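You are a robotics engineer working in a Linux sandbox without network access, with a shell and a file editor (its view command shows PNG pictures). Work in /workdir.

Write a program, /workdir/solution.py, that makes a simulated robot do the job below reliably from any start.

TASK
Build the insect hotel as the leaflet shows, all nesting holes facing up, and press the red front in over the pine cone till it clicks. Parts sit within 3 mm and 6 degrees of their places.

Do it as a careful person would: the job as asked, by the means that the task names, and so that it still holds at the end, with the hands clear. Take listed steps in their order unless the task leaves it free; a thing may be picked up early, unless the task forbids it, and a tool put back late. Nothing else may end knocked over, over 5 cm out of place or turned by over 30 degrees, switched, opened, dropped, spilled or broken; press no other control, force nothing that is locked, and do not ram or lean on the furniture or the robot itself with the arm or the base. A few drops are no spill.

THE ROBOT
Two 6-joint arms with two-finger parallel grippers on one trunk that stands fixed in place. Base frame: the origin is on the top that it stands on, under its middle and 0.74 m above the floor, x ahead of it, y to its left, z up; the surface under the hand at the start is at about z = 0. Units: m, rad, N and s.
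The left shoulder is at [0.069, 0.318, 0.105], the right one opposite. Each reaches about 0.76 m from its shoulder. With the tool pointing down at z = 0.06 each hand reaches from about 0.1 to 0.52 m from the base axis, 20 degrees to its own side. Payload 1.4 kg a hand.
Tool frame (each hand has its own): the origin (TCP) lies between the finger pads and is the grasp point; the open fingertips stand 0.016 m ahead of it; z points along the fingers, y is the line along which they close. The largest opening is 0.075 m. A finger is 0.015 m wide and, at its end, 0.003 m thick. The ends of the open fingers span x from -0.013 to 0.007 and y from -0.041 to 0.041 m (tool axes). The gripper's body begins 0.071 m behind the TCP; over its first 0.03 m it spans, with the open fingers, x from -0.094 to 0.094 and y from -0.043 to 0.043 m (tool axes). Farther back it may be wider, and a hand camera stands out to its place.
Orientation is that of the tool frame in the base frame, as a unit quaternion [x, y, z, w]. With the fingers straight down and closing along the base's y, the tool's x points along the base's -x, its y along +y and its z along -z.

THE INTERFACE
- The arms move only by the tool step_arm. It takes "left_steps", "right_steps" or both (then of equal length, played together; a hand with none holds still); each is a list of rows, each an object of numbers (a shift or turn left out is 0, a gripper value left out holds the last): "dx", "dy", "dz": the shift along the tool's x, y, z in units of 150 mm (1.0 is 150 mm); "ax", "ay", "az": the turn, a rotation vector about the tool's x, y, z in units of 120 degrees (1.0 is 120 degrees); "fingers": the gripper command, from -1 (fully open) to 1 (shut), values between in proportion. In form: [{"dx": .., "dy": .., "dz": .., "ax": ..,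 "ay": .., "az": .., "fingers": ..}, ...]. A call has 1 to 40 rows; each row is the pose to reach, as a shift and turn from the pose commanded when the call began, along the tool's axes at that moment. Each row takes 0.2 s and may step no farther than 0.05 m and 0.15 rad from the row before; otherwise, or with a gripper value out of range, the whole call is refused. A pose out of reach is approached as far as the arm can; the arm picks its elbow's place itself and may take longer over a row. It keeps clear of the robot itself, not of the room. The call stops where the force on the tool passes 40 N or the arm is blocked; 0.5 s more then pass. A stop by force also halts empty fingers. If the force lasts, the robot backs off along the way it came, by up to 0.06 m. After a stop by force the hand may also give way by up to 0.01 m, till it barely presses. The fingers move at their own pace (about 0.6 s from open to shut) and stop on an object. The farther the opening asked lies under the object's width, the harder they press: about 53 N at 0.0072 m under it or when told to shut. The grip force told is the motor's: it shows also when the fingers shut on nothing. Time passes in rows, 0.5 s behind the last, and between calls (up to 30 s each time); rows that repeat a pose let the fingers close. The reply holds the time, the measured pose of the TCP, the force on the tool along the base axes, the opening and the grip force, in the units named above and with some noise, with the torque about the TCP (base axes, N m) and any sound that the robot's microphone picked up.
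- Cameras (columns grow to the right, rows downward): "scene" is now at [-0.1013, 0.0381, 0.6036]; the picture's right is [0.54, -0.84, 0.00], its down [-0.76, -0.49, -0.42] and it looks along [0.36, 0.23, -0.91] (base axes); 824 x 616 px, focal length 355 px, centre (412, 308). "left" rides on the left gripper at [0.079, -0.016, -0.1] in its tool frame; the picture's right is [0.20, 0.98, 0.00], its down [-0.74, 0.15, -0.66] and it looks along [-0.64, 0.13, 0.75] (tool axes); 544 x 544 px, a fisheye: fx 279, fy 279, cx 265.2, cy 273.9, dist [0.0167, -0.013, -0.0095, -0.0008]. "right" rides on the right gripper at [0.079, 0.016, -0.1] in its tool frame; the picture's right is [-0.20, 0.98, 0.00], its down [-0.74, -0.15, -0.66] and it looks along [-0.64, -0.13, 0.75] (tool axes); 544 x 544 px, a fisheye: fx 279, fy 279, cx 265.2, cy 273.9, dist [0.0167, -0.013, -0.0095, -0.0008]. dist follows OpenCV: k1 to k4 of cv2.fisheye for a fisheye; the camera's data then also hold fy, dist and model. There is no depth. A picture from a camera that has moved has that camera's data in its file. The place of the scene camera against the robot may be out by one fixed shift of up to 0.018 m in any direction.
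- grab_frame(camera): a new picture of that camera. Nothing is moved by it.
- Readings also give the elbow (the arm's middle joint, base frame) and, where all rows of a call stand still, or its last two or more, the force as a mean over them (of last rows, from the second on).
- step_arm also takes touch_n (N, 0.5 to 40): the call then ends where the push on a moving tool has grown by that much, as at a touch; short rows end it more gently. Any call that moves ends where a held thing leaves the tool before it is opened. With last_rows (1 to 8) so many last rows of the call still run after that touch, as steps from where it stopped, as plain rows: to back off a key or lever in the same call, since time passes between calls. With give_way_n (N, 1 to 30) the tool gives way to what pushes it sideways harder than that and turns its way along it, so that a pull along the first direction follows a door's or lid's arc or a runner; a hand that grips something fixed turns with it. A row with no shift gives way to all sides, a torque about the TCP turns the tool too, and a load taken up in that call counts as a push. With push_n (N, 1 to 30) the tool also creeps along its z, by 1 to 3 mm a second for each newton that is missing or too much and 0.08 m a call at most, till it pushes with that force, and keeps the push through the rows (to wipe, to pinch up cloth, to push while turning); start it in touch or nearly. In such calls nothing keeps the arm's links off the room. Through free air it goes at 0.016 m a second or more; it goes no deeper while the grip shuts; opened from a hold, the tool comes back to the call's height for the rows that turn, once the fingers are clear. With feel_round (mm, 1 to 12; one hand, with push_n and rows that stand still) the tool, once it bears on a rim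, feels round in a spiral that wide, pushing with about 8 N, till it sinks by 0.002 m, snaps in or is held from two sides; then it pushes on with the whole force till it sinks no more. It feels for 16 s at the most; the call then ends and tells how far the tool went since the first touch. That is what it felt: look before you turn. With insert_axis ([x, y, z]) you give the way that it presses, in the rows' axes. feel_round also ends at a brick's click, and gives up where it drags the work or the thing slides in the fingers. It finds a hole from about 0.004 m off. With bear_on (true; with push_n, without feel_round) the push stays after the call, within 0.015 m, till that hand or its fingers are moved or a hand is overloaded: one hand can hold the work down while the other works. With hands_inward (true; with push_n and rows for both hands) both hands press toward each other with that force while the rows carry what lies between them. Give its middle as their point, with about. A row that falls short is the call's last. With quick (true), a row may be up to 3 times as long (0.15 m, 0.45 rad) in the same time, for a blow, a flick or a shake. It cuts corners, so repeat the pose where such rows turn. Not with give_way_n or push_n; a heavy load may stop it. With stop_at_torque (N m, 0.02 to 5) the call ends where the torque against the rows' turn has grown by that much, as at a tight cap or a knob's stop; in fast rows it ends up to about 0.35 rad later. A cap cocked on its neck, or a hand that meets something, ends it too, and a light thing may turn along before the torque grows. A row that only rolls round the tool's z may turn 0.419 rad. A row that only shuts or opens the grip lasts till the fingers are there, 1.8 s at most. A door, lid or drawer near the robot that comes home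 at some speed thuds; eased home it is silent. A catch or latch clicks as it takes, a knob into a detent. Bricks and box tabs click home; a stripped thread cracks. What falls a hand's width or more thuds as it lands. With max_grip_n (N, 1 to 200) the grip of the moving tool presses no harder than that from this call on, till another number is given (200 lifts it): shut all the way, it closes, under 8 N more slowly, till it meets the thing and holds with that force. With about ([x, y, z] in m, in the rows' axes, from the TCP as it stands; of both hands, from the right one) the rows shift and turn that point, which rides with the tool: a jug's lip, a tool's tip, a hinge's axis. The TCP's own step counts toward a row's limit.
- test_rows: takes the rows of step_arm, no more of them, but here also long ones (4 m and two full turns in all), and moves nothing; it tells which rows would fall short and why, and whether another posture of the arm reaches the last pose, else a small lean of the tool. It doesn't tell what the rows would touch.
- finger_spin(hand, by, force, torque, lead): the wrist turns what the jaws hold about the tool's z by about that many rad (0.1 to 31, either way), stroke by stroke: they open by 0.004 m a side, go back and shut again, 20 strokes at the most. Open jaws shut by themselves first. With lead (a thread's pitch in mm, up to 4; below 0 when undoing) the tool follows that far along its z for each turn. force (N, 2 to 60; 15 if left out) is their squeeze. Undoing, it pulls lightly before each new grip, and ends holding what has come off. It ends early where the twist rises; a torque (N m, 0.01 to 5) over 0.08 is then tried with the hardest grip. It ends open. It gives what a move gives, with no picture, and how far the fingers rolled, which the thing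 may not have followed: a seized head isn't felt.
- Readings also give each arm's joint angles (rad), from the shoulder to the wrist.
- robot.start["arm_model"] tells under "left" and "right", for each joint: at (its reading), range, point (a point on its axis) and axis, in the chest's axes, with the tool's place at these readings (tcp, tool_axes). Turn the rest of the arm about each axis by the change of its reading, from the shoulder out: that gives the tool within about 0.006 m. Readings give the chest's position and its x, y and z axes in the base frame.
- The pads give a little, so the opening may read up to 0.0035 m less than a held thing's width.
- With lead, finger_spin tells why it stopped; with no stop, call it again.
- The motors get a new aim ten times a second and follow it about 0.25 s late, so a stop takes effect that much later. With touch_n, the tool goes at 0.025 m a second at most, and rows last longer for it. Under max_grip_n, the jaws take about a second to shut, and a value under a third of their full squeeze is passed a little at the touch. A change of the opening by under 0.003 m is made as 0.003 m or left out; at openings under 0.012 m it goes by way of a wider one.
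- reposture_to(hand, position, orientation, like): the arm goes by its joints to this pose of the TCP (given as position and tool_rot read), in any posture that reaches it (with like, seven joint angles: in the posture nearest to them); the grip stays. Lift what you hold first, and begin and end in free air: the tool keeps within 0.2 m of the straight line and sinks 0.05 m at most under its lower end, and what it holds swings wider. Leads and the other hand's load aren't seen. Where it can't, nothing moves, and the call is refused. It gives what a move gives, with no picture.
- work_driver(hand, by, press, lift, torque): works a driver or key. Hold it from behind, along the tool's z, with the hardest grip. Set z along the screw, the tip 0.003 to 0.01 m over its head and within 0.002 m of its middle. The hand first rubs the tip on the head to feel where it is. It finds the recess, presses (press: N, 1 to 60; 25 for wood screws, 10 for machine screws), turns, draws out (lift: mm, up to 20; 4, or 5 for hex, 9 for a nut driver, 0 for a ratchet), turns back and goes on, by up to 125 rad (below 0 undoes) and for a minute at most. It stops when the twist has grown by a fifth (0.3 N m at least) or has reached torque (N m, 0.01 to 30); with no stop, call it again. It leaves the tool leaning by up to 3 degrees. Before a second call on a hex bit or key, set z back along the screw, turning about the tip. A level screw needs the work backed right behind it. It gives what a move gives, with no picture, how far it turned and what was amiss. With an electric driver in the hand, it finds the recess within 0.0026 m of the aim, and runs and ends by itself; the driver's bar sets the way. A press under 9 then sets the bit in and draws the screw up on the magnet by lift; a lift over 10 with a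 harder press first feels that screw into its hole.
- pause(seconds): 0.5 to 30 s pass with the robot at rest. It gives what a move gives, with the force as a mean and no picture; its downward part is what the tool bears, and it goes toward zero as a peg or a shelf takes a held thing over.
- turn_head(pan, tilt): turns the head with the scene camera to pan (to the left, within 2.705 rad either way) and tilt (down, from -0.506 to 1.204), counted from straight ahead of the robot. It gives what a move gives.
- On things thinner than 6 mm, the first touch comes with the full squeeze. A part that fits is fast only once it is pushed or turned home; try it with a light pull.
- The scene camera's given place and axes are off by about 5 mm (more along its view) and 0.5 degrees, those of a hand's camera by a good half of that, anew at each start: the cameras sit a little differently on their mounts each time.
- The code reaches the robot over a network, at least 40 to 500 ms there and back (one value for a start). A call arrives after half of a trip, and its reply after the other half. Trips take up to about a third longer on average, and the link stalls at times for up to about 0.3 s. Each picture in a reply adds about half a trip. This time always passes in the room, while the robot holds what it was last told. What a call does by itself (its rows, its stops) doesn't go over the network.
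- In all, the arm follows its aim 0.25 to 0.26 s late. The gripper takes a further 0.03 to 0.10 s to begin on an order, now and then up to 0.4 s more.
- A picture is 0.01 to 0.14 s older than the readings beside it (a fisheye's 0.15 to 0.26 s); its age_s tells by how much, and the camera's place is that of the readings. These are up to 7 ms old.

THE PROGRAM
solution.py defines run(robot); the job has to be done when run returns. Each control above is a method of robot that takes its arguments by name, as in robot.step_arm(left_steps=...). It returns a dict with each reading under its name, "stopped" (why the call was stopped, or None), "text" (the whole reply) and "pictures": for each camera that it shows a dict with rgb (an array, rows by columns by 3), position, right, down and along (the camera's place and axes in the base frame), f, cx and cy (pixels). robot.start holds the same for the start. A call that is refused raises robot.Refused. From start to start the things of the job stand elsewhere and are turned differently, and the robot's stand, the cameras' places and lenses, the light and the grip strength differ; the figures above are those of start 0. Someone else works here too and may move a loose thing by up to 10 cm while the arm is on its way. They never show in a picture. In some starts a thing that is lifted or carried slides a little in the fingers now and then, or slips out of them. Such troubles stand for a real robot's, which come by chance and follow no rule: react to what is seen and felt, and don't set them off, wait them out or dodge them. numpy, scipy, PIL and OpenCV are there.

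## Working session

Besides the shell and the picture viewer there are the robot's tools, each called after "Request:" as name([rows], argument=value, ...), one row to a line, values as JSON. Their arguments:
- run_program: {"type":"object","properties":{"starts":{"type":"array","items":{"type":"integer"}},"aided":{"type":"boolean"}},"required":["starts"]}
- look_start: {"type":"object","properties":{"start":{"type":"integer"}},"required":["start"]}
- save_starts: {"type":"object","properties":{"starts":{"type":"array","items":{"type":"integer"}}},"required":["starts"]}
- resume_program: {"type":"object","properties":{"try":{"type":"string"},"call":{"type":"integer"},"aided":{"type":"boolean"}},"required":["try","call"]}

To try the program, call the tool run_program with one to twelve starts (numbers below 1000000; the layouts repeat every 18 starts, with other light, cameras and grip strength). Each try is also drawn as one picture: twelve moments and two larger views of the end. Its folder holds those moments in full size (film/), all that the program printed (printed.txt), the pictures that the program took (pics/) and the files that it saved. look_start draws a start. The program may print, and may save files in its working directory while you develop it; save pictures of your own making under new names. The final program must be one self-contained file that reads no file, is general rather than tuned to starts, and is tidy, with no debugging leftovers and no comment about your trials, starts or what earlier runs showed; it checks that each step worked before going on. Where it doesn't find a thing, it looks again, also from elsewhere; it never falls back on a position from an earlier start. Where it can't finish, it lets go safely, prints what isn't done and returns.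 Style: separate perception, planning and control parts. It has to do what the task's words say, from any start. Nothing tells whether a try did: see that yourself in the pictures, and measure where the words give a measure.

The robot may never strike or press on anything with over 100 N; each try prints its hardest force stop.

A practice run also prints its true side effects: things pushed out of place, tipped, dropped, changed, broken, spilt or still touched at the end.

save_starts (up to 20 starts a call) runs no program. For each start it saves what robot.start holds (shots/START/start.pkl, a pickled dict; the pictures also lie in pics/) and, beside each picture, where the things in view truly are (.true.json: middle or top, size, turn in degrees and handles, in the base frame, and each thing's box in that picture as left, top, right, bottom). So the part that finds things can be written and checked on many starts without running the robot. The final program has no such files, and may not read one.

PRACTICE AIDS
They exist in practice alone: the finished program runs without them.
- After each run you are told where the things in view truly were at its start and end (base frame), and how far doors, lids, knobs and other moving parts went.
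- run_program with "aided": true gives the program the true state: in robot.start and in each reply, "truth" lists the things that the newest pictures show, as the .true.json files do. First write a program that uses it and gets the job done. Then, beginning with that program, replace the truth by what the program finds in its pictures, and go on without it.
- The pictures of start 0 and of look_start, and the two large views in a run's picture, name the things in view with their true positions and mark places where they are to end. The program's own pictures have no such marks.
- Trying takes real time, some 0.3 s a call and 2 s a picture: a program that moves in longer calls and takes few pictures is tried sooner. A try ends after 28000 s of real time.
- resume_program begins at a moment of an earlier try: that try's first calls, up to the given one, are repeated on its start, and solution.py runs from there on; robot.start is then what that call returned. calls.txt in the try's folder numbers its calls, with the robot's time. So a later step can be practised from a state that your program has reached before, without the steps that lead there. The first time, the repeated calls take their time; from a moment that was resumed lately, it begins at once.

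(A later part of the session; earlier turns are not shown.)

```bash
cd /workdir; cat src/c1_view.py src/c2_calibration.py src/c3_scene.py
```

```text
# =============================================================================
# Perception
# =============================================================================

class View:
    """A picture with its lens, the camera's pose and the things known to stand in its way."""

    def __init__(self, picture):
        axes = np.array([picture["right"], picture["down"], picture["along"]], float).T
        self.pose = make_pose(picture["position"], Rotation.from_matrix(axes).as_matrix())
        self.rgb = np.asarray(picture["rgb"], np.uint8)
        self.focal = np.array([picture["f"], picture.get("fy", picture["f"])], float)
        self.centre = np.array([picture["cx"], picture["cy"]], float)
        self.fisheye = np.array(picture["dist"], float) if picture.get("model") == "fisheye" else None
        self.blockers = []
        self.white = np.full(3, 180.0)

    @functools.lru_cache(maxsize=4)
    def channels(self):
        """Brightness and two colour differences."""
        red, green, blue = cv2.split(self.rgb.astype(np.float32))
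        return cv2.merge([cv2.GaussianBlur(0.3 * red + 0.5 * green + 0.2 * blue, (0, 0), 0.6),
                          cv2.GaussianBlur(red - green, (0, 0), 0.9),
                          cv2.GaussianBlur(0.5 * (red + green) - blue, (0, 0), 0.9)])

    def coloured(self, colour):
        """A mask of the pixels that have this colour, with the table taken as white."""
        balanced = cv2.GaussianBlur((self.rgb / self.white).astype(np.float32), (0, 0), 1.0)
        hue, saturation, value = cv2.split(cv2.cvtColor(balanced, cv2.COLOR_RGB2HSV))
        lowest, highest, palest = colour
        return (((hue - lowest) % 360 <= highest - lowest) & (saturation >= palest) & (value > 0.06)).astype(np.uint8)

    @property
    def eye(self):
        return self.pose[:3, 3]

    def project(self, points):
        local = (points - self.eye) @ self.pose[:3, :3]
        if self.fisheye is None:
            return self.centre + self.focal * local[..., :2] / np.maximum(local[..., 2:], 1e-3)
        radius = np.maximum(np.hypot(local[..., 0], local[..., 1]), 1e-9)
        angle = np.minimum(np.arctan2(radius, local[..., 2]), 1.4)
        bent = angle * np.polyval([*self.fisheye[::-1], 1.0], angle ** 2)
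        return self.centre + self.focal * local[..., :2] * (bent / radius)[..., None]

    def contains(self, pixels, border=4):
        size = np.array(self.rgb.shape[1::-1])
        inside = np.all((pixels >= border) & (pixels < size - 1 - border), axis=-1)
        if self.fisheye is not None:
            inside &= np.linalg.norm(pixels - self.centre, axis=-1) < 1.07 * self.focal[0] - border
        return inside

    def shows(self, points, others=()):
        """Which points lie in the picture and not behind a blocker or another (shape, pose)."""
        shown = self.contains(self.project(points))
        for shape, pose, grown in [*self.blockers, *((shape, pose, 0.7 * MM) for shape, pose in others)]:
            back = inverse(pose)
            eye = apply(back, self.eye)
            local = apply(back, points)
            near = shown & (np.linalg.norm(np.cross(eye, unit(local - eye)), axis=1) < shape.radius + grown)
            if near.any():
                shown[near] = ~shape.hides(local[near], eye, grown)
        return shown

    def outline(self, shape, pose, others=()):
        """The shape's visible edge samples: indices, points, pixels and normals in the picture."""
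        chosen = shape.visible(apply(inverse(pose), self.eye))
        chosen = chosen[self.shows(apply(pose, shape.points[chosen]), others)]
        points = apply(pose, shape.points[chosen])
        pixels = self.project(points)
        along = self.project(points + 0.1 * MM * shape.tangents[chosen] @ pose[:3, :3].T) - pixels
        return chosen, points, pixels, unit(along)[:, ::-1] * [1, -1]

    def edge_strength(self, pixels, normals, reach):
        """The contrast across each edge sample at whole pixel steps from -reach to reach."""
        steps = np.arange(-reach - 0.5, reach + 1)[None, :, None]
        line = pixels[:, None] + steps * normals[:, None]
        along = (normals[:, ::-1] * [1, -1])[:, None]
        profile = sum(sample(self.channels(), line + side * along) for side in (-1.5, 0, 1.5)) / 3
        return np.linalg.norm(np.diff(profile, axis=1), axis=2)

    @functools.lru_cache(maxsize=3)
    def edge_map(self, blur):
        """Where there are edges and how they run: their normals at the doubled angle, blurred."""
        dy, dx = np.gradient(self.channels(), axis=(0, 1))
        xx, yy, xy = (dx * dx).sum(axis=2), (dy * dy).sum(axis=2), (dx * dy).sum(axis=2)
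        return cv2.GaussianBlur(np.dstack([xx - yy, 2 * xy]) / (xx + yy + 100.0)[..., None], (0, 0), blur)


def sample(image, pixels):
    """The image's values at a two-dimensional array of pixels."""
    return cv2.remap(image, pixels.astype(np.float32), None, cv2.INTER_LINEAR, borderMode=cv2.BORDER_REPLICATE)


class EdgeMatches:
    """The edges that a picture shows near the outline of a shape."""

    FAINTEST = 2.0

    def __init__(self, view, shape, pose, reach, others=()):
        self.view = view
        self.chosen, points, self.pixels, self.normals = view.outline(shape, pose, others)
        self.local = shape.points[self.chosen]
        if not len(points):
            return
        strength = view.edge_strength(self.pixels, self.normals, reach + 1)
        before, here, after = strength[:, :-2], strength[:, 1:-1], strength[:, 2:]
        peak = (here >= before) & (here > after) & (here > self.FAINTEST)
        fraction = 0.5 * (after - before) / np.maximum(2 * here - before - after, 1e-6)
        self.offsets = np.arange(-reach, reach + 1) + np.where(peak, fraction, 0.0)
        self.salience = peak * here ** 2 / (here ** 2 + 25.0) * np.sqrt(here / strength.max(axis=1, keepdims=True).clip(1e-6))
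        moved = view.project(points[:, None] + 0.1 * MM * np.eye(3)) - self.pixels[:, None]
        self.pull = np.sum(moved * self.normals[:, None], axis=2) / (0.1 * MM)

    def residuals(self, pose, tolerance):
        """For each sample the way to its likeliest edge (pixels), that edge's weight, and the Jacobian."""
        points = apply(pose, self.local)
        moved = np.sum((self.view.project(points) - self.pixels) * self.normals, axis=1)
        gaps = self.offsets - moved[:, None]
        weights = self.salience / (1 + (gaps / tolerance) ** 2) ** 2
        best = np.arange(len(gaps)), weights.argmax(axis=1)
        return gaps[best], weights[best], np.hstack([self.pull, np.cross(points - pose[:3, 3], self.pull)])


class Fit:
    """A shape's pose, fitted to the edges in some views.

    `prior` is the information that ties it to `expected`. `support` is the share of the outline
    that the pictures confirm, `count` the number of samples in view, `information` what they tell.
    """

    NOISE = 0.8

    def __init__(self, shape, pose, views, prior, reach=6, others=(), expected=None):
        expected = pose if expected is None else expected
        self.pose, self.support, self.count, self.information = pose, 0.0, 0, np.zeros((6, 6))
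        for reach in [step for step in (24, 12, 6, 3) if step <= reach] + [2]:
            matches = [EdgeMatches(view, shape, self.pose, reach, others) for view in views]
            matches = [match for match in matches if len(match.chosen)]
            if not matches:
                self.support, self.count = 0.0, 0
                return
            for tolerance in reach * np.array([0.8, 0.6, 0.45, 0.45]):
                gaps, weights, jacobian = self._stack(matches, tolerance)
                weighted = jacobian.T * weights / (self.NOISE * max(1.0, reach / 3)) ** 2
                self.information = weighted @ jacobian
                pull = weighted @ gaps - prior @ difference(self.pose, expected)
                self.pose = nudged(self.pose, np.linalg.solve(self.information + prior, pull))
        weights = self._stack(matches, 1.8)[1]
        self.support, self.count = weights.mean(), len(weights)

    def _stack(self, matches, tolerance):
        return [np.concatenate(column) for column in zip(*(m.residuals(self.pose, tolerance) for m in matches))]


def edge_score(view, shape, poses, blur, others=()):
    """How well the picture's edges run along the shape's outline, for a stack of similar poses."""
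    chosen, _, _, normals = view.outline(shape, poses[0], others)
    stride = 1 + len(chosen) // 150
    chosen, normals = chosen[::stride], normals[::stride]
    if len(chosen) < 8:
        return np.zeros(len(poses))
    points = shape.points[chosen] @ poses[:, :3, :3].transpose(0, 2, 1) + poses[:, None, :3, 3]
    doubled = np.stack([normals[:, 0] ** 2 - normals[:, 1] ** 2, 2 * normals[:, 0] * normals[:, 1]], axis=1)
    return np.sum(sample(view.edge_map(blur), view.project(points)) * doubled, axis=2).mean(axis=1)


def search(shape, pose, views, prior, others=(), tries=6):
    """The best fit among all poses that the prior allows."""
    changes = np.random.default_rng(0).multivariate_normal(np.zeros(6), np.linalg.inv(prior), 6000)
    changes[0] = 0
    poses = nudged(pose, changes)
    scores = sum(edge_score(view, shape, poses, 4.0, others) for view in views)
    fits = [Fit(shape, start, views, prior, 12, others, pose) for start in poses[np.argsort(-scores)[:tries]]]
    return max(fits, key=lambda fit: fit.support)


class Calibration:
    """Where an arm's tool and camera truly are for given joint readings, learnt from views of known shapes.

    Each link may be out by a small shift and turn, and the joints bend under the arm's weight.
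    """

    MASSES = np.array([1.24, 0.85, 0.85, 0.6])
    UNEXPLAINED = np.diag([0.3 * MM] * 3 + [0.0015] * 3) ** 2

    def __init__(self, kinematics, mount):
        self.kinematics, self.mount = kinematics, mount
        links = np.tile([2 * MM] * 3 + [0.01] * 3, (7, 1))
        links[0, :3] = 12 * MM, 12 * MM, 4 * MM
        for joint, (axis, _) in enumerate(Kinematics.AXES):
            links[joint, 3 + axis] = 0.015 if joint < 3 else 0.035
        self.prior = np.diag(np.concatenate([links.ravel(), [1e-4, 0.003, 0.003, 0.015, 0.015, 1e-4]]) ** -2.0)
        self.information = self.prior
        self.errors = np.zeros(48)
        self.links = kinematics.links
        self.sightings = []

    def _weight_torques(self, angles):
        frames = self.kinematics.frames(angles)
        joints = frames[..., :3, 3]
        centres = np.stack([joints[..., pair, :].mean(axis=-2) for pair in ([1, 2], [2, 3], [4, 5], [5, 6])], axis=-2)
        borne = self.MASSES * (np.arange(4) >= np.array([0, 0, 1, 2, 3, 4])[:, None])
        levers = borne @ centres - borne.sum(axis=1, keepdims=True) * joints[..., :6, :]
        return np.sum(np.cross(levers, [0, 0, -9.81]) * self.kinematics.axes(frames), axis=-1)

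    def frames(self, angles):
        return self.kinematics.frames(angles + self.errors[42:] * self._weight_torques(angles), self.links)

    def tool(self, angles):
        return self.frames(angles)[..., -1, :, :]

    def camera(self, angles):
        return self.tool(angles) @ self.mount

    def angles(self, tool, rounds=4):
        """The readings at which the tool truly has this pose, or each of a stack; NaN if there are none."""
        ideal = angles = self.kinematics.angles(tool)
        for _ in range(rounds):
            angles = angles + ideal - self.kinematics.angles(self.tool(angles))
        return angles

    def _jacobian(self, angles):
        """How the camera's pose changes with each of the errors."""
        frames = self.frames(angles)
        levers = (frames[-1] @ self.mount)[:3, 3] - frames[:, :3, 3]
        columns = []
        for frame, lever in zip(frames, levers):
            axes = frame[:3, :3].T
            columns += [np.hstack([axes, 0 * axes]), np.hstack([np.cross(axes, lever), axes])]
        axes = self.kinematics.axes(frames) * self._weight_torques(angles)[:, None]
        return np.vstack(columns + [np.hstack([np.cross(axes, levers[:6]), axes])]).T

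    def certainty(self, angles):
        """The information about the camera's pose at these readings."""
        jacobian = self._jacobian(angles)
        return np.linalg.inv(jacobian @ np.linalg.solve(self.information, jacobian.T) + 9 * self.UNEXPLAINED)

    def learn(self, angles, camera, information):
        """Takes in one measured pose of the camera."""
        self.sightings.append((angles, camera, information @ np.linalg.inv(np.eye(6) + self.UNEXPLAINED @ information)))
        self.solve()

    def solve(self):
        for _ in range(3 if len(self.sightings) < 10 else 1):
            self.information, pull = self.prior.copy(), -self.prior @ self.errors
            for angles, camera, weight in self.sightings:
                miss, jacobian = difference(camera, self.camera(angles)), self._jacobian(angles)
                if len(self.sightings) > 6:
                    weight = weight / max(1.0, np.sqrt(miss @ weight @ miss / 16))
                self.information += jacobian.T @ weight @ jacobian
                pull += jacobian.T @ weight @ miss
            self.errors = self.errors + np.linalg.solve(self.information, pull)
            self.links = self.kinematics.links @ nudged(np.eye(4), self.errors[:42].reshape(7, 6))


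class Thing:
    """One part. `seat` is set once it sits in the hotel, `ends_known` once it is clear which end has the holes."""

    def __init__(self, kind, pose):
        self.kind, self.pose = kind, pose
        self.seat = None
        self.ends_known = not len(kind.shape.holes)

    @property
    def position(self):
        return self.pose[:3, 3]


class Scene:
    """All that is known about what stands where."""

    ROBOT = [box((-130, 30), (-32, 32), (0, 750)), turned_body([(50, 0), (50, 60)])]
    ROBOT += [solid for y in (-300, 300) for solid in (turned_body([(48, 0), (48, 140)], (60, y)),
                                                       box((22, 98), (y - 102, y + 102), (0, 8)))]

    def __init__(self, hotel):
        self.jig = self.hotel = hotel
        self.robot = np.eye(4)
        self.things = []

    def shapes(self, without=None):
        return [(HOTEL, self.hotel)] + [(thing.kind.shape, thing.pose) for thing in self.things if thing is not without]

    def bodies(self, without=None):
        """The corners of each convex body that an arm must keep off."""
        groups = [(self.ROBOT, self.robot), (TRAY.solids + BACKDROP, self.jig)]
        groups += [(shape.solids, pose) for shape, pose in self.shapes(without)]
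        return [apply(pose, solid.corners) for solids, pose in groups for solid in solids]

    def off_the_mat(self, points):
        """How far the points lie beside the mat; negative over it."""
        local, corners = apply(inverse(self.jig), points)[..., :2], TRAY.solids[0].corners[:, :2]
        return np.maximum(corners.min(axis=0) - local, local - corners.max(axis=0)).max(axis=-1)

    def ground(self, points):
        return np.where(self.off_the_mat(points) < 0, MAT_TOP * MM, 0.0)

    def missing(self, kind):
        return sum(seat.kind is kind for seat in SEATS) - sum(thing.kind is kind for thing in self.things)


def grid(xs, ys, step):
    """Points at z = 0 that fill a rectangle."""
    return np.stack(np.meshgrid(np.arange(*xs, step), np.arange(*ys, step), [0.0]), axis=-1).reshape(-1, 3)


def table_colours(view, points):
    """The colours with which these points of the table show."""
    pixels = view.project(points[view.shows(points)]).astype(int)
    return view.rgb[pixels[:, 1], pixels[:, 0]].astype(float)


def white_of(colours):
    """The bare table's colour, from samples of which some lie in shadow or on other things."""
    colours = colours[colours.min(axis=1) >= np.percentile(colours.min(axis=1), 40)] + 1
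    return np.median(colours / colours[:, 1:2], axis=0) * np.median(colours[:, 1])


def find_hotel(view):
    """The hotel's pose on the table as the scene camera shows it, or None."""
    view.white = white_of(table_colours(view, grid((0.05, 0.16), (-0.2, 0.2), 0.01)))
    places = grid((0.15, 0.55), (-0.5, 0.5), 0.01)
    inside = grid((-0.06, 0.1), (-0.08, 0.09), 0.02) + [0, 0, 0.045]
    wooden = sample(view.coloured(HOTEL_COLOUR), view.project(places[:, None] + inside)).mean(axis=1)
    for _ in range(4):
        place = places[(wooden >= wooden.max() - 0.03) & (np.linalg.norm(places - places[wooden.argmax()], axis=1) < 0.08)]
        fit = search(HOTEL, make_pose(place.mean(axis=0)), [view], spread((0.02, 0.02, 0.01), (0.01, 0.01, 0.12)), tries=10)
        if fit.support > 0.5:
            return level_pose(*fit.pose[:2, 3], 0, yaw_of(fit.pose))
        wooden[np.linalg.norm(places - place.mean(axis=0), axis=1) < 0.1] = 0
    return None


def find_mount(views, opening, mount):
    """A hand camera's pose in the tool's axes, from where the fingers show in its views."""
    views = [copy.copy(view) for view in views]
    for view in views:
        view.pose, view.blockers = mount, [(FINGER_RAIL, np.eye(4), 0.0)]
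    fingers = Shape(finger_solids(opening, FINGER_LOOKS), spacing=2 * MM)
    return inverse(search(fingers, np.eye(4), views, spread(3 * MM, 0.005), tries=4).pose) @ mount


def arm_blockers(arm):
    """The parts of an arm, as things that stand in a camera's way."""
    frames = arm.model.frames(arm.angles)
    blockers = [(gripper_shape(round(arm.opening, 3)), frames[-1], 1.5 * MM)]
    return blockers + [(shape, frames[joint], 5 * MM) for joint, shape in ARM_LINKS]
```

```bash
cd /workdir; cat src/d1_room.py src/e_control.py src/f_job.py dev/hooks.py dev/build.sh dev/lib.py
```

```text
# =============================================================================
# Planning
# =============================================================================

class Mishap(Exception):
    """A step can't be done or didn't work."""


class Obstacles:
    """Height maps of all that stands on the table, each grown sideways by one of RADII (millimetres)."""

    RADII = (1, 4, 9, 14, 45)
    CORNER, SIZE = np.array([-450, -1000]), np.array([1400, 2000])

    def __init__(self, bodies):
        outlines = []
        for corners in bodies:
            cells = (corners[:, :2] / MM - self.CORNER).round().astype(np.int32)
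            outlines.append((int(np.ceil(corners[:, 2].max() / MM - 0.2)), cv2.convexHull(cells)))
        self.maps = [np.zeros(self.SIZE[::-1], np.int16) for _ in self.RADII]
        for height, outline in sorted(outlines, key=lambda item: item[0]):
            for heights, radius in zip(self.maps, self.RADII):
                cv2.fillConvexPoly(heights, outline, height)
                cv2.polylines(heights, [outline], True, height, 2 * radius)

    def height(self, points, level):
        cells = np.clip((points[..., :2] / MM - self.CORNER + 0.5).astype(np.int32), 0, self.SIZE - 1)
        return self.maps[level][cells[..., 1], cells[..., 0]] * MM

    def headroom(self, points, level):
        """How far each row of points can sink before it comes within that level's radius of something."""
        return (points[..., 2] - self.height(points, level)).min(axis=-1) - self.RADII[level] * MM


def surface_points(solids, spacing):
    """The solids' corners and further points all over them."""
    shares = np.array([(i, j, 16 - i - j) for i in range(17) for j in range(17 - i)]) / 16
    points = np.vstack([solid.corners for solid in solids]
                       + [shares @ solid.corners[face] for solid in solids for face in solid.hull.simplices])
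    return points[np.unique((points / spacing).round(), axis=0, return_index=True)[1]]


FINGER_PROBES = [surface_points(finger_solids(20 * MM, FINGER_BULK[:2]), 5 * MM),
                 surface_points(finger_solids(20 * MM, FINGER_BULK[1:]), 13 * MM)]
BODY_PROBES = surface_points([PALM, CAMERA_BOX, CAMERA_BRACKET, *FINGER_RAIL.solids], 25 * MM)


def headroom(frames, openings, obstacles, generous=False):
    """For a stack of postures, how far the arm could sink before it comes too near to an obstacle."""
    tools, joints = frames[:, -1], frames[..., :3, 3]
    links = [joints[:, a] + share * (joints[:, b] - joints[:, a]) for a, b in ((1, 2), (2, 3), (3, 4))
             for share in (0.5, 0.75, 1)][2:]
    links += [joints[:, 4] + 55 * MM * side * frames[:, 4, :3, 0] for side in SIDES]
    rooms = [obstacles.headroom(np.stack(links, axis=1), 4), obstacles.headroom(apply(tools, BODY_PROBES), 2 + generous)]
    outward = tools[:, None, :3, 1] * np.reshape(openings / 2 - 10 * MM, (-1, 1, 1))
    for level, probes in enumerate(FINGER_PROBES):
        rooms.append(obstacles.headroom(apply(tools, probes) + np.sign(probes[:, 1:2]) * outward, level + generous))
    return np.min(rooms, axis=0)


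class Router:
    """Finds a way through free air for one arm, with what it holds, as a list of postures."""

    def __init__(self, arm, obstacles):
        self.arm, self.obstacles = arm, obstacles
        self.load = arm.held and apply(arm.grip, surface_points(arm.held.kind.shape.solids, 10 * MM))

    def route(self, start, goal):
        ends = [[end] + [via for via in self._raised(end) if self._is_free(end, via, [end])][:4] for end in (start, goal)]
        for first, second in sorted(itertools.product(*ends),
                                    key=lambda vias: np.abs(np.diff([start, *vias, goal], axis=0)).max(axis=1).sum()):
            if self._is_free(first, second, [start, goal]):
                return [first] * (first is not start) + [second] * (second is not goal) + [goal]
        raise Mishap("no free way for the arm")

    def _raised(self, posture):
        """Postures that have the tool higher up than this one."""
        tool, across = self.arm.model.tool(posture), np.array([np.sin(posture[0]), -np.cos(posture[0]), 0])
        vias = []
        for height in (0.05, 0.11, 0.17):
            options = self.arm.model.angles(nudged(tool, [[0, 0, height, *(lean * across)] for lean in np.arange(0, 0.8, 0.1)]))
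            vias += list(options[self.arm.kinematics.margin(options) > 0.03][:1])
        vias += [posture - change for change in ([0, 0.3, 0, 0, 0, 0], [0, 0.2, 0.3, -0.3, 0, 0], [0, 0.3, 0.4, 0, 0, 0])]
        return [via for via in vias if self.arm.kinematics.margin(via) > 0.01]

    def _headroom(self, frames, generous):
        room = headroom(frames, self.arm.opening, self.obstacles, generous)
        if self.load is not None:
            room = np.minimum(room, self.obstacles.headroom(apply(frames[:, -1], self.load), 3 if generous else 1))
        return room

    def _is_free(self, first, second, ends):
        """Near the ends the way may be as tight as they are; elsewhere it has to be roomy."""
        frames = self.arm.model.frames(np.linspace(first, second, 3 + int(np.abs(second - first).max() / 0.03)))
        ends = self.arm.model.frames(np.array(ends))
        distance, angle = np.transpose([gap(frames[:, -1], end[-1]) for end in ends], (1, 0, 2))
        away = (distance + 0.05 * angle).min(axis=0) > 85 * MM
        return (self._headroom(frames, False).min() >= min(2 * MM, self._headroom(ends, False).min() - 0.5 * MM)
                and (not away.any() or self._headroom(frames[away], True).min() > 8 * MM))


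def viewpoints(arm, point, distances, obstacles):
    """Free postures from which the hand's camera sees the point past the fingers, and the camera's places."""
    random = np.random.default_rng(0)
    cameras = np.tile(np.eye(4), (12000, 1, 1))
    cameras[:, :3, :3] = Rotation.random(len(cameras), random_state=0).as_matrix()
    sight = cameras[:, :3, :3] @ arm.model.mount[:3, :3].T @ unit(np.array([-0.2, 0, 1]))
    cameras[:, :3, 3] = point - sight * random.uniform(*distances, (len(cameras), 1))
    postures = arm.model.angles(cameras[sight[:, 2] < -0.35] @ inverse(arm.model.mount), 1)
    postures = postures[(arm.kinematics.margin(postures) > 0.1) & (np.abs(postures[:, 4]) < 1.0)]
    frames = arm.model.frames(postures)
    free = headroom(frames, arm.opening, obstacles, True) > 25 * MM
    free &= apply(frames[:, -1], np.vstack([BODY_PROBES, PINCH[:3, 3]]))[..., 2].min(axis=1, initial=1) > 125 * MM
    return postures[free], (frames[free, -1] @ arm.model.mount)[:, :3, 3]


def spread_out(points, first, count):
    """The indices of so many points that lie far from each other, beginning with the given one."""
    chosen = [first]
    while len(chosen) < min(count, len(points)):
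        chosen.append(np.linalg.norm(points[:, None] - points[chosen], axis=2).min(axis=1).argmax())
    return chosen


# =============================================================================
# Control
# =============================================================================

class Arm:
    """One arm: its readings, its moves and what it holds (`held`, at the pose `grip` in the tool's axes)."""

    STIFFNESS = np.array([80.0, 80.0, 80.0, 10.0, 10.0, 10.0])

    def __init__(self, robot, hand):
        self.robot, self.hand, self.reply = robot, hand, robot.start
        self.kinematics = Kinematics(hand, robot.start)
        self.model = Calibration(self.kinematics, inverse(self.reading) @ View(self.picture()).pose)
        self.rest = np.array([1.3 if hand == "left" else -1.3, -0.1, 0, -0.15, 0, 0])
        self.aim, self.aim_is_known = self.angles, False
        self.trim = np.zeros(6)
        self.held = self.grip = None
        self.sounds = []

    @property
    def reading(self):
        return make_pose(self.reply[self.hand + "_position"],
                         Rotation.from_quat(self.reply[self.hand + "_tool_rot"]).as_matrix())

    @property
    def angles(self):
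        return self.kinematics.angles(self.reading)

    @property
    def tool(self):
        return self.model.tool(self.angles)

    @property
    def opening(self):
        return self.reply[self.hand + "_width"]

    def picture(self):
        return self.robot.grab_frame(camera=self.hand)["pictures"][self.hand]

    def _play(self, postures, opening=None, **options):
        """Commands one posture a row. Tells whether the robot went through all of them."""
        postures = np.clip(postures, self.kinematics.limits[0] + 0.01, self.kinematics.limits[1] - 0.01)
        for first in range(0, len(postures), 40):
            part = postures[first:first + 40]
            changes = difference(inverse(self.kinematics.tool(self.aim)) @ self.kinematics.tool(part), np.eye(4))
            rows = [dict(zip(("dx", "dy", "dz", "ax", "ay", "az"), row))
                    for row in (changes / np.repeat([0.15, 120 * DEG], 3)).tolist()]
            if opening is not None:
                rows[0]["fingers"] = float(np.clip(1 - 2 * opening / FULL_OPENING, -1, 1))
            self.reply = self.robot.step_arm(**{self.hand + "_steps": rows}, **options)
            self.aim = part[-1]
            trace_call(self, len(rows))  # dev
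            if self.reply["stopped"] or any("out of reach" in key for key in self.reply):
                self.aim, self.aim_is_known = self.angles, False
                return False
        return True

    def confirm_aim(self):
        """After a stop the commanded pose is only roughly known: sets it anew. For free air only."""
        if not self.aim_is_known:
            pose = self.kinematics.tool(self.aim)
            with contextlib.suppress(self.robot.Refused):
                self.reply = self.robot.reposture_to(
                    hand=self.hand, position=pose[:3, 3].tolist(), like=self.reply[self.hand + "_joint angles"],
                    orientation=Rotation.from_matrix(pose[:3, :3]).as_quat().tolist())
                self.aim_is_known = True

    def exertion(self, angles, point, force):
        """How far beyond these angles the soft joints must be commanded to exert the force at the point."""
        return self.kinematics.torques(angles, point, force) / self.STIFFNESS

    def _sag(self, angles):
        if not self.held:
            return np.zeros(6)
        return self.exertion(angles, (self.kinematics.tool(angles) @ self.grip)[:3, 3], [0, 0, self.held.kind.weight])

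    def swing(self, postures, opening=None):
        """Goes briskly from posture to posture, easing in and out at each."""
        self.trim = np.zeros(6)
        rows = [self.aim]
        for posture in postures:
            start, end = rows[-1], posture + self._sag(posture)
            tools = self.kinematics.tool(np.linspace(start, end, 21))
            distance, angle = gap(tools[1:], tools[:-1])
            count = 2 + int(20 * np.pi / 2 * max(distance.max() / 0.045, angle.max() / 0.14))
            rows += [start + (end - start) * (1 - np.cos(np.pi * (row + 1) / count)) / 2 for row in range(count)]
        return self._play(np.array(rows[1:] + rows[-1:]), opening)

    def glide(self, tools, pace=3 * MM, opening=None):
        """Takes the tool slowly along straight lines through these true poses, by `pace` a row."""
        rows = [self.aim]
        for tool in tools:
            if self.kinematics.margin(self.model.angles(tool)) < -0.02:
                raise Mishap("a pose is out of reach")
            start = self.model.tool(rows[-1] - self.trim - self._sag(rows[-1]))
            distance, angle = gap(tool, start)
            count = 1 + int(max(distance, 0.08 * angle) / pace)
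            postures = self.model.angles(nudged(start, np.outer(np.arange(1, count + 1) / count, difference(tool, start))))
            rows += [posture + self.trim + self._sag(posture) for posture in postures]
        return self._play(np.array(rows[1:] + rows[-1:]), opening)

    def settle(self, tool, point, tolerance):
        """Corrects the command until a point (in the tool's axes) is within tolerance of where this pose puts it."""
        wanted = self.model.angles(tool)
        for _ in range(3):
            if np.linalg.norm(apply(self.tool, point) - apply(tool, point)) < tolerance:
                return
            correction = np.clip(0.7 * (wanted - self.angles), -0.02, 0.02)
            self.trim = self.trim + correction
            self._play(np.array([self.aim + correction] * 2))

    def open(self, opening):
        self._play(np.array([self.aim] * 3), opening)

    def shut(self, squeeze=200):
        self._play(np.array([self.aim] * 4), 0.0, max_grip_n=squeeze)

    def bear_down(self, angles, point, forces):
        """From these angles pushes the point (in the tool's axes) with each force in turn, without leaning the tool."""
        point = apply(self.kinematics.tool(angles), point)
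        rows = [self.aim]
        for force in forces:
            end = angles + self.exertion(angles, point, force)
            rows += list(np.linspace(rows[-1], end, 2 + int(np.abs(end - rows[-1]).max() / 0.025))[1:])
        return self._play(np.array(rows[1:] + rows[-1:]))


# =============================================================================
# The job
# =============================================================================

class Workshop:
    """The robot at its table: moves the arms through free air and keeps the scene up to date."""

    def __init__(self, robot):
        self.robot = robot
        self.arms = [Arm(robot, hand) for hand in HANDS]
        self.scene = None
        self.table_colours = {}

    def other(self, arm):
        return self.arms[arm is self.arms[0]]

    def obstacles(self, without=None):
        return Obstacles(self.scene.bodies(without))

    def travel(self, arm, posture, opening=None):
        """Takes the arm to a posture through free air, after the other one has made room."""
        if posture is not arm.rest:
            self.park(self.other(arm))
        arm.confirm_aim()
        if not arm.swing(Router(arm, self.obstacles(arm.held)).route(arm.angles, posture), opening):
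            raise Mishap(f"the {arm.hand} arm was stopped on its way")

    def park(self, arm):
        if np.abs(arm.angles - arm.rest).max() > 0.1:
            self.travel(arm, arm.rest)

    def get_ready(self):
        """Clears the view, finds the hotel and measures both arms against it. Returns the views taken."""
        for arm in self.arms:
            arm.swing([arm.aim - [0, 0.3, 0, 0, 0, 0], arm.rest], FULL_OPENING)
            arm.confirm_aim()
        for pan in (None, 0.0, 0.6, -0.6):
            if pan is not None:
                self.robot.turn_head(pan=pan, tilt=1.05)
            hotel = find_hotel(View(self.robot.grab_frame(camera="scene")["pictures"]["scene"]))
            if hotel is not None:
                break
        else:
            raise Mishap("the hotel's frame isn't to be seen")
        self.scene = Scene(hotel)
        log("hotel", hotel)  # dev
        views = [view for arm in self.arms for view in self.calibrate(arm)]
        self.scene.robot = make_pose(np.mean([arm.model.errors[:3] for arm in self.arms], axis=0) * [1, 1, 0])
        return views

    def calibrate(self, arm):
        middle = apply(self.scene.hotel, [0.02, 0, 0.05])
        postures, eyes = viewpoints(arm, middle, (0.19, 0.27), self.obstacles())
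        chosen = spread_out(postures * [2, 1, 1, 1, 1.5, 0.7], np.argmax(eyes[:, 2] - 0.1 * np.abs(postures[:, 4:]).sum(axis=1)), 8)
        views = []
        for index in chosen[:1] + sorted(chosen[1:], key=lambda index: postures[index, 5]):
            self.travel(arm, postures[index])
            views.append(self.hand_view(arm))
            self.take_bearings(arm, views[-1], HOTEL_IN_JIG if arm.model.sightings else HOTEL, self.scene.hotel)
        if len(arm.model.sightings) < 4:
            raise Mishap(f"the {arm.hand} hand's camera doesn't find the hotel")
        arm.model.mount = find_mount(views[:4], arm.opening, arm.model.mount)
        arm.model.solve()
        log("mount", arm.model.mount, arm.model.errors * 1e3)  # dev
        for view in views:
            view.pose = arm.model.camera(view.angles)
        return views

    def take_bearings(self, arm, view, shape, pose):
        """Lets the arm's calibration learn from where a shape of known pose shows in the view."""
        prior = carried(arm.model.certainty(view.angles), view.pose, pose)
        others = self.scene.shapes()[shape is not TRAY:]
        if len(arm.model.sightings) < 8:
            fit = search(shape, pose, [view], prior, others)
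        else:
            fit = Fit(shape, pose, [view], prior, 12, others)
        log("bearings", arm.hand, fit.support, fit.count, difference(pose @ inverse(fit.pose) @ arm.tool, arm.tool) * 1e3)  # dev
        if fit.support > 0.55 and fit.count > 60:
            arm.model.learn(view.angles, pose @ inverse(fit.pose) @ view.pose, carried(fit.information, pose, view.pose))
            view.pose = arm.model.camera(view.angles)

    def hand_view(self, arm):
        view = View(arm.picture())
        view.angles = arm.angles
        view.pose = arm.model.camera(view.angles)
        return self._prepared(view, arm.hand)

    def scene_view(self):
        view = self._prepared(View(self.robot.grab_frame(camera="scene")["pictures"]["scene"]), "scene")
        fit = search(HOTEL_IN_JIG, self.scene.jig, [view], spread(12 * MM, 0.01), tries=3)
        view.pose = self.scene.jig @ inverse(fit.pose) @ view.pose
        return view

    def _prepared(self, view, camera):
        view.blockers = [blocker for arm in self.arms for blocker in arm_blockers(arm)]
        points = apply(self.scene.jig, grid((-0.2, 0.2), (-0.55, 0.55), 0.015))
        colours = table_colours(view, points[self.scene.off_the_mat(points) > 0.025])
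        colours = self.table_colours[camera] = np.vstack([colours, self.table_colours.get(camera, view.white)])[:2000]
        view.white = white_of(colours)
        keep_view(view, camera)  # dev
        return view


def run(robot):
    shop = Workshop(robot)
    shop.get_ready()
    shop.park(shop.arms[1])
    shop.scene_view()
    for y in (-0.45, -0.22, 0.22, 0.45):
        for x in (-0.12, 0.12):
            point = apply(shop.scene.jig, [x, y, 0.03])
            arm = shop.arms[int(point[1] < 0)]
            postures, eyes = viewpoints(arm, point, (0.22, 0.3), shop.obstacles())
            log("survey", point, len(postures))
            if len(postures):
                shop.travel(arm, postures[np.argmax(unit(eyes - point)[:, 2] - 0.05 * np.abs(postures[:, 4:]).sum(axis=1))])
                shop.take_bearings(arm, shop.hand_view(arm), TRAY, shop.scene.jig)
    for arm in shop.arms[:1]:
        for pitch in (0.0, 0.5):
            T = shop.scene.hotel @ shift(0, 0.085, 0.088) @ turn(1, np.pi - pitch) @ shift(-0.0075 * (pitch > 0), 0, -0.016)
            if arm.kinematics.margin(arm.model.angles(T)) < 0.05:
                continue
            shop.travel(arm, arm.model.angles(T), 0.0)
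            log("above", difference(arm.tool, T) * 1e3)
            for dz in (-0.008, -0.024):
                arm.glide([shift(z=dz) @ T])
                log("tip", difference(arm.tool, shift(z=dz) @ T) * 1e3, apply(inverse(shop.scene.hotel) @ arm.tool, [[0.0075, 0, 0.016], [-0.007, 0, 0.016]]).ravel() * 1e3)
            arm.glide([T])

import pickle,time,os,traceback
_T0=time.time(); _S=dict(calls=0,views=[],truth={},last=None,n=0)
def _fmt(a):
    if isinstance(a,np.ndarray) and a.shape==(4,4):
        z=a[:3,2]; return '<%.1f %.1f %.1f yaw%.1f lean%.1f,%.1f%s>'%(*(a[:3,3]*1e3),np.degrees(yaw_of(a)),*np.degrees(np.arcsin(np.clip(z[:2],-1,1))),'' if z[2]>.3 else ' LYING' if z[2]>-.3 else ' DOWN')
    if isinstance(a,np.ndarray): return '['+' '.join(('%.1f' if abs(a).max(initial=0)>3.2 else '%.2f')%x for x in a.ravel())+']'
    return '%.3g'%a if isinstance(a,(float,np.floating)) else str(a)
def log(*a):
    with open('log.txt','a') as f: print('%4d %4.0f'%(_S['calls'],time.time()-_T0),*map(_fmt,a),file=f)
def trace_call(arm,n):
    r=arm.reply; x=[f'{k}: {v}' for k,v in r.items() if v and not k.startswith(('left_','right_','chest','head','time','text','truth','pictures'))]
    if x: log('  !',arm.hand,n,*x)
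def keep_view(view,cam):
    view.n=_S['n']; _S['n']+=1; view.cam=cam; view.truth=_S['last'].get('truth'); view.call=_S['calls']; _S['views'].append(view); flush_views(18 if view.n<19 else 1)
def flush_views(keep=0):
    os.makedirs('views',exist_ok=True)
    while len(_S['views'])>keep:
        v=_S['views'].pop(0); d=dict(v.__dict__); d['blockers']=[([s.corners for s in b[0].solids],b[1],b[2]) for b in v.blockers]; d['rgb']=cv2.imencode('.png',v.rgb)[1]; pickle.dump(d,open('views/%03d.pkl'%v.n,'wb'))
class _Rec:
    def __init__(s,r): s.r=r; s.start=r.start; s.Refused=r.Refused
    def __getattr__(s,n):
        def f(**k):
            _S['calls']+=1; r=getattr(s.r,n)(**k); _S['last']=r; return r
        return f
_run=run
def run(robot):
    try: _run(_Rec(robot))
    except BaseException: log(traceback.format_exc()); raise
    finally:
        import resource; flush_views(); log('end cpu',time.process_time(),'MB',resource.getrusage(0).ru_maxrss//1024)
#!/bin/bash
# build.sh [final]
cd /workdir
if [ "$1" = final ]; then cat src/*.py | grep -v '# dev$' > solution.py; else cat src/*.py dev/hooks.py $1 > solution.py; fi
python -c "compile(open('solution.py').read(),'solution.py','exec')"
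import glob,pickle,sys,time,json,os
os.environ.setdefault('OMP_NUM_THREADS','1'); os.environ.setdefault('OPENBLAS_NUM_THREADS','1')
for _f in sorted(glob.glob('/workdir/src/*.py')): exec(compile(open(_f).read(),_f,'exec'))
np.set_printoptions(precision=2,suppress=True,linewidth=200)
OFF={0:(.35,.25),1:(.4,.2),7:(.4,.2),13:(.4,.2),4:(.4,.1),8:(.4,.1),11:(.4,.1),12:(.4,.1),16:(.4,-.05),10:(.4,-.1),6:(.4,-.2)}
def true_hotel(s): o=OFF.get(s%18,(.4,0)); return shift(o[0]-.105,o[1]+.02)
BYNAME={k.name:k for k in KINDS}
def draw(v,items,sc=1,gam=1):
    im=cv2.resize((255*(v.rgb/255.)**gam).astype(np.uint8),None,fx=sc,fy=sc,interpolation=cv2.INTER_CUBIC)
    for n,it in enumerate(items):
        for u in v.outline(*it)[2]: cv2.circle(im,tuple((((u+.5)*sc-.5)*16).round().astype(int)),8,[(0,255,255),(255,0,255),(0,255,0),(0,0,255)][n%4],-1,cv2.LINE_AA,4)
    return np.ascontiguousarray(im[...,::-1])
def sheet(ims,cols,out='/workdir/view/a.png'):
    h,w=max(i.shape[0] for i in ims),max(i.shape[1] for i in ims); ims=[np.pad(i,((0,h-i.shape[0]),(0,w-i.shape[1]),(0,0))) for i in ims]
    while len(ims)%cols: ims.append(ims[0]*0)
    cv2.imwrite(out,np.vstack([np.hstack(ims[i:i+cols]) for i in range(0,len(ims),cols)]))
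```

View /workdir/start0/pics/000_scene.png

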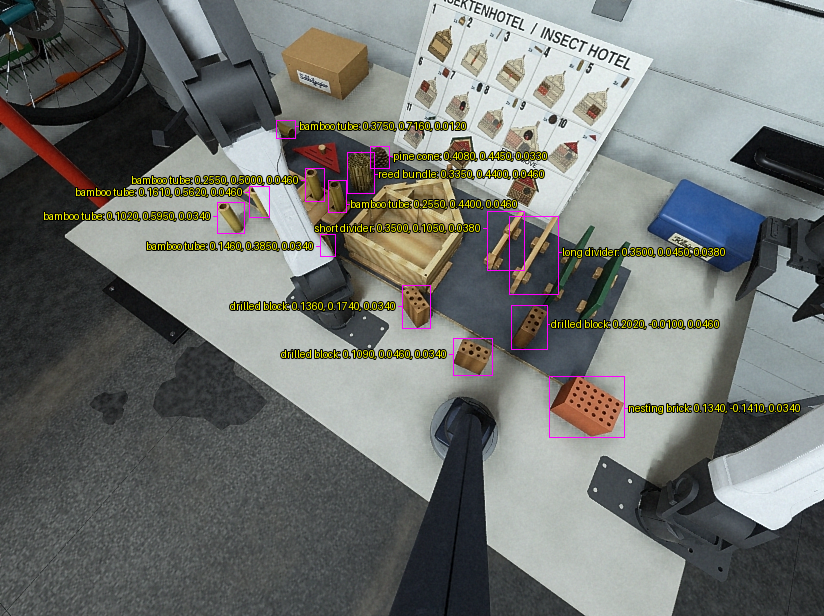

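```bash
cd /workdir; dev/build.sh
```

```text
(no output)
```

Request:
run_program(starts=[5,0], aided=true)

```text
start 5: the program ran to its end; ended at 213 s after 68 calls; force stops 0; side effects: none; picture: runs/009_start5/film.png
truly, at the start (base frame, m): short divider middle [0.4, -0.145, 0.038], turned 0.0 degrees; long divider middle [0.4, -0.205, 0.038], turned 0.0 degrees; bamboo tube middle [0.165, 0.315, 0.012], turned -90.0 degrees; bamboo tube middle [0.15, 0.097, 0.034], turned -106.0 degrees; bamboo tube middle [0.173, 0.153, 0.012], turned 91.0 degrees; bamboo tube middle [0.301, 0.463, 0.012], turned -179.0 degrees; bamboo tube middle [0.305, 0.31, 0.046], turned 160.0 degrees; bamboo tube middle [0.305, 0.25, 0.046], turned -150.0 degrees; bamboo tube middle [0.305, 0.19, 0.046], turned -100.0 degrees; drilled block middle [0.166, -0.027, 0.034], turned 60.0 degrees; drilled block middle [0.165, -0.207, 0.025], turned 93.0 degrees; drilled block middle [0.145, 0.044, 0.034], turned 104.0 degrees; nesting brick middle [0.243, -0.44, 0.025], turned 11.0 degrees; reed bundle middle [0.375, 0.199, 0.046], turned -172.0 degrees; pine cone middle [0.458, 0.195, 0.033], turned -90.0 degrees; roof board middle [0.4, -0.274, 0.052], turned 0.0 degrees
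truly, at the end (base frame, m): short divider middle [0.4, -0.145, 0.038], turned 0.0 degrees; long divider middle [0.4, -0.205, 0.038], turned 0.0 degrees; bamboo tube middle [0.171, 0.4, 0.034], turned -75.0 degrees; bamboo tube middle [0.165, 0.315, 0.012], turned -90.0 degrees; bamboo tube middle [0.15, 0.097, 0.034], turned -106.0 degrees; bamboo tube middle [0.173, 0.153, 0.012], turned 91.0 degrees; bamboo tube middle [0.301, 0.463, 0.012], turned -179.0 degrees; bamboo tube middle [0.305, 0.31, 0.046], turned 160.0 degrees; bamboo tube middle [0.305, 0.25, 0.046], turned -150.0 degrees; bamboo tube middle [0.305, 0.19, 0.046], turned -100.0 degrees; drilled block middle [0.166, -0.027, 0.034], turned 60.0 degrees; drilled block middle [0.165, -0.207, 0.025], turned 93.0 degrees; drilled block middle [0.145, 0.044, 0.034], turned 104.0 degrees; nesting brick middle [0.243, -0.44, 0.025], turned 11.0 degrees; reed bundle middle [0.375, 0.199, 0.046], turned -172.0 degrees; pine cone middle [0.458, 0.195, 0.033], turned -90.0 degrees

start 0: the program ran to its end; ended at 195 s after 69 calls; force stops 0; side effects: none; picture: runs/009_start0/film.png
truly, at the start (base frame, m): short divider middle [0.35, 0.105, 0.038], turned 0.0 degrees; long divider middle [0.35, 0.045, 0.038], turned 0.0 degrees; bamboo tube middle [0.161, 0.562, 0.046], turned -135.0 degrees; bamboo tube middle [0.102, 0.595, 0.034], turned -171.0 degrees; bamboo tube middle [0.122, 0.463, 0.034], turned 95.0 degrees; bamboo tube middle [0.146, 0.385, 0.034], turned -48.0 degrees; bamboo tube middle [0.3, 0.649, 0.046], turned -177.0 degrees; bamboo tube middle [0.375, 0.716, 0.012], turned 179.0 degrees; bamboo tube middle [0.255, 0.5, 0.046], turned -150.0 degrees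; bamboo tube middle [0.255, 0.44, 0.046], turned -100.0 degrees; drilled block middle [0.136, 0.174, 0.034], turned 155.0 degrees; drilled block middle [0.109, 0.046, 0.034], turned 7.0 degrees; drilled block middle [0.202, -0.01, 0.046], turned -90.0 degrees; nesting brick middle [0.134, -0.141, 0.034], turned 88.0 degrees; reed bundle middle [0.335, 0.44, 0.046], turned -90.0 degrees; pine cone middle [0.408, 0.445, 0.033], turned -90.0 degrees
truly, at the end (base frame, m): short divider middle [0.35, 0.105, 0.038], turned 0.0 degrees; long divider middle [0.35, 0.045, 0.038], turned 0.0 degrees; bamboo tube middle [0.161, 0.562, 0.046], turned -135.0 degrees; bamboo tube middle [0.102, 0.595, 0.034], turned -171.0 degrees; bamboo tube middle [0.122, 0.463, 0.034], turned 95.0 degrees; bamboo tube middle [0.146, 0.385, 0.034], turned -48.0 degrees; bamboo tube middle [0.3, 0.649, 0.046], turned -177.0 degrees; bamboo tube middle [0.375, 0.716, 0.012], turned 179.0 degrees; bamboo tube middle [0.255, 0.5, 0.046], turned -150.0 degrees; bamboo tube middle [0.255, 0.44, 0.046], turned -100.0 degrees; drilled block middle [0.136, 0.174, 0.034], turned 155.0 degrees; drilled block middle [0.109, 0.046, 0.034], turned 7.0 degrees; drilled block middle [0.202, -0.01, 0.046], turned -90.0 degrees; nesting brick middle [0.134, -0.141, 0.034], turned 88.0 degrees; reed bundle middle [0.335, 0.44, 0.046], turned -90.0 degrees; pine cone middle [0.408, 0.445, 0.033], turned -90.0 degrees
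```

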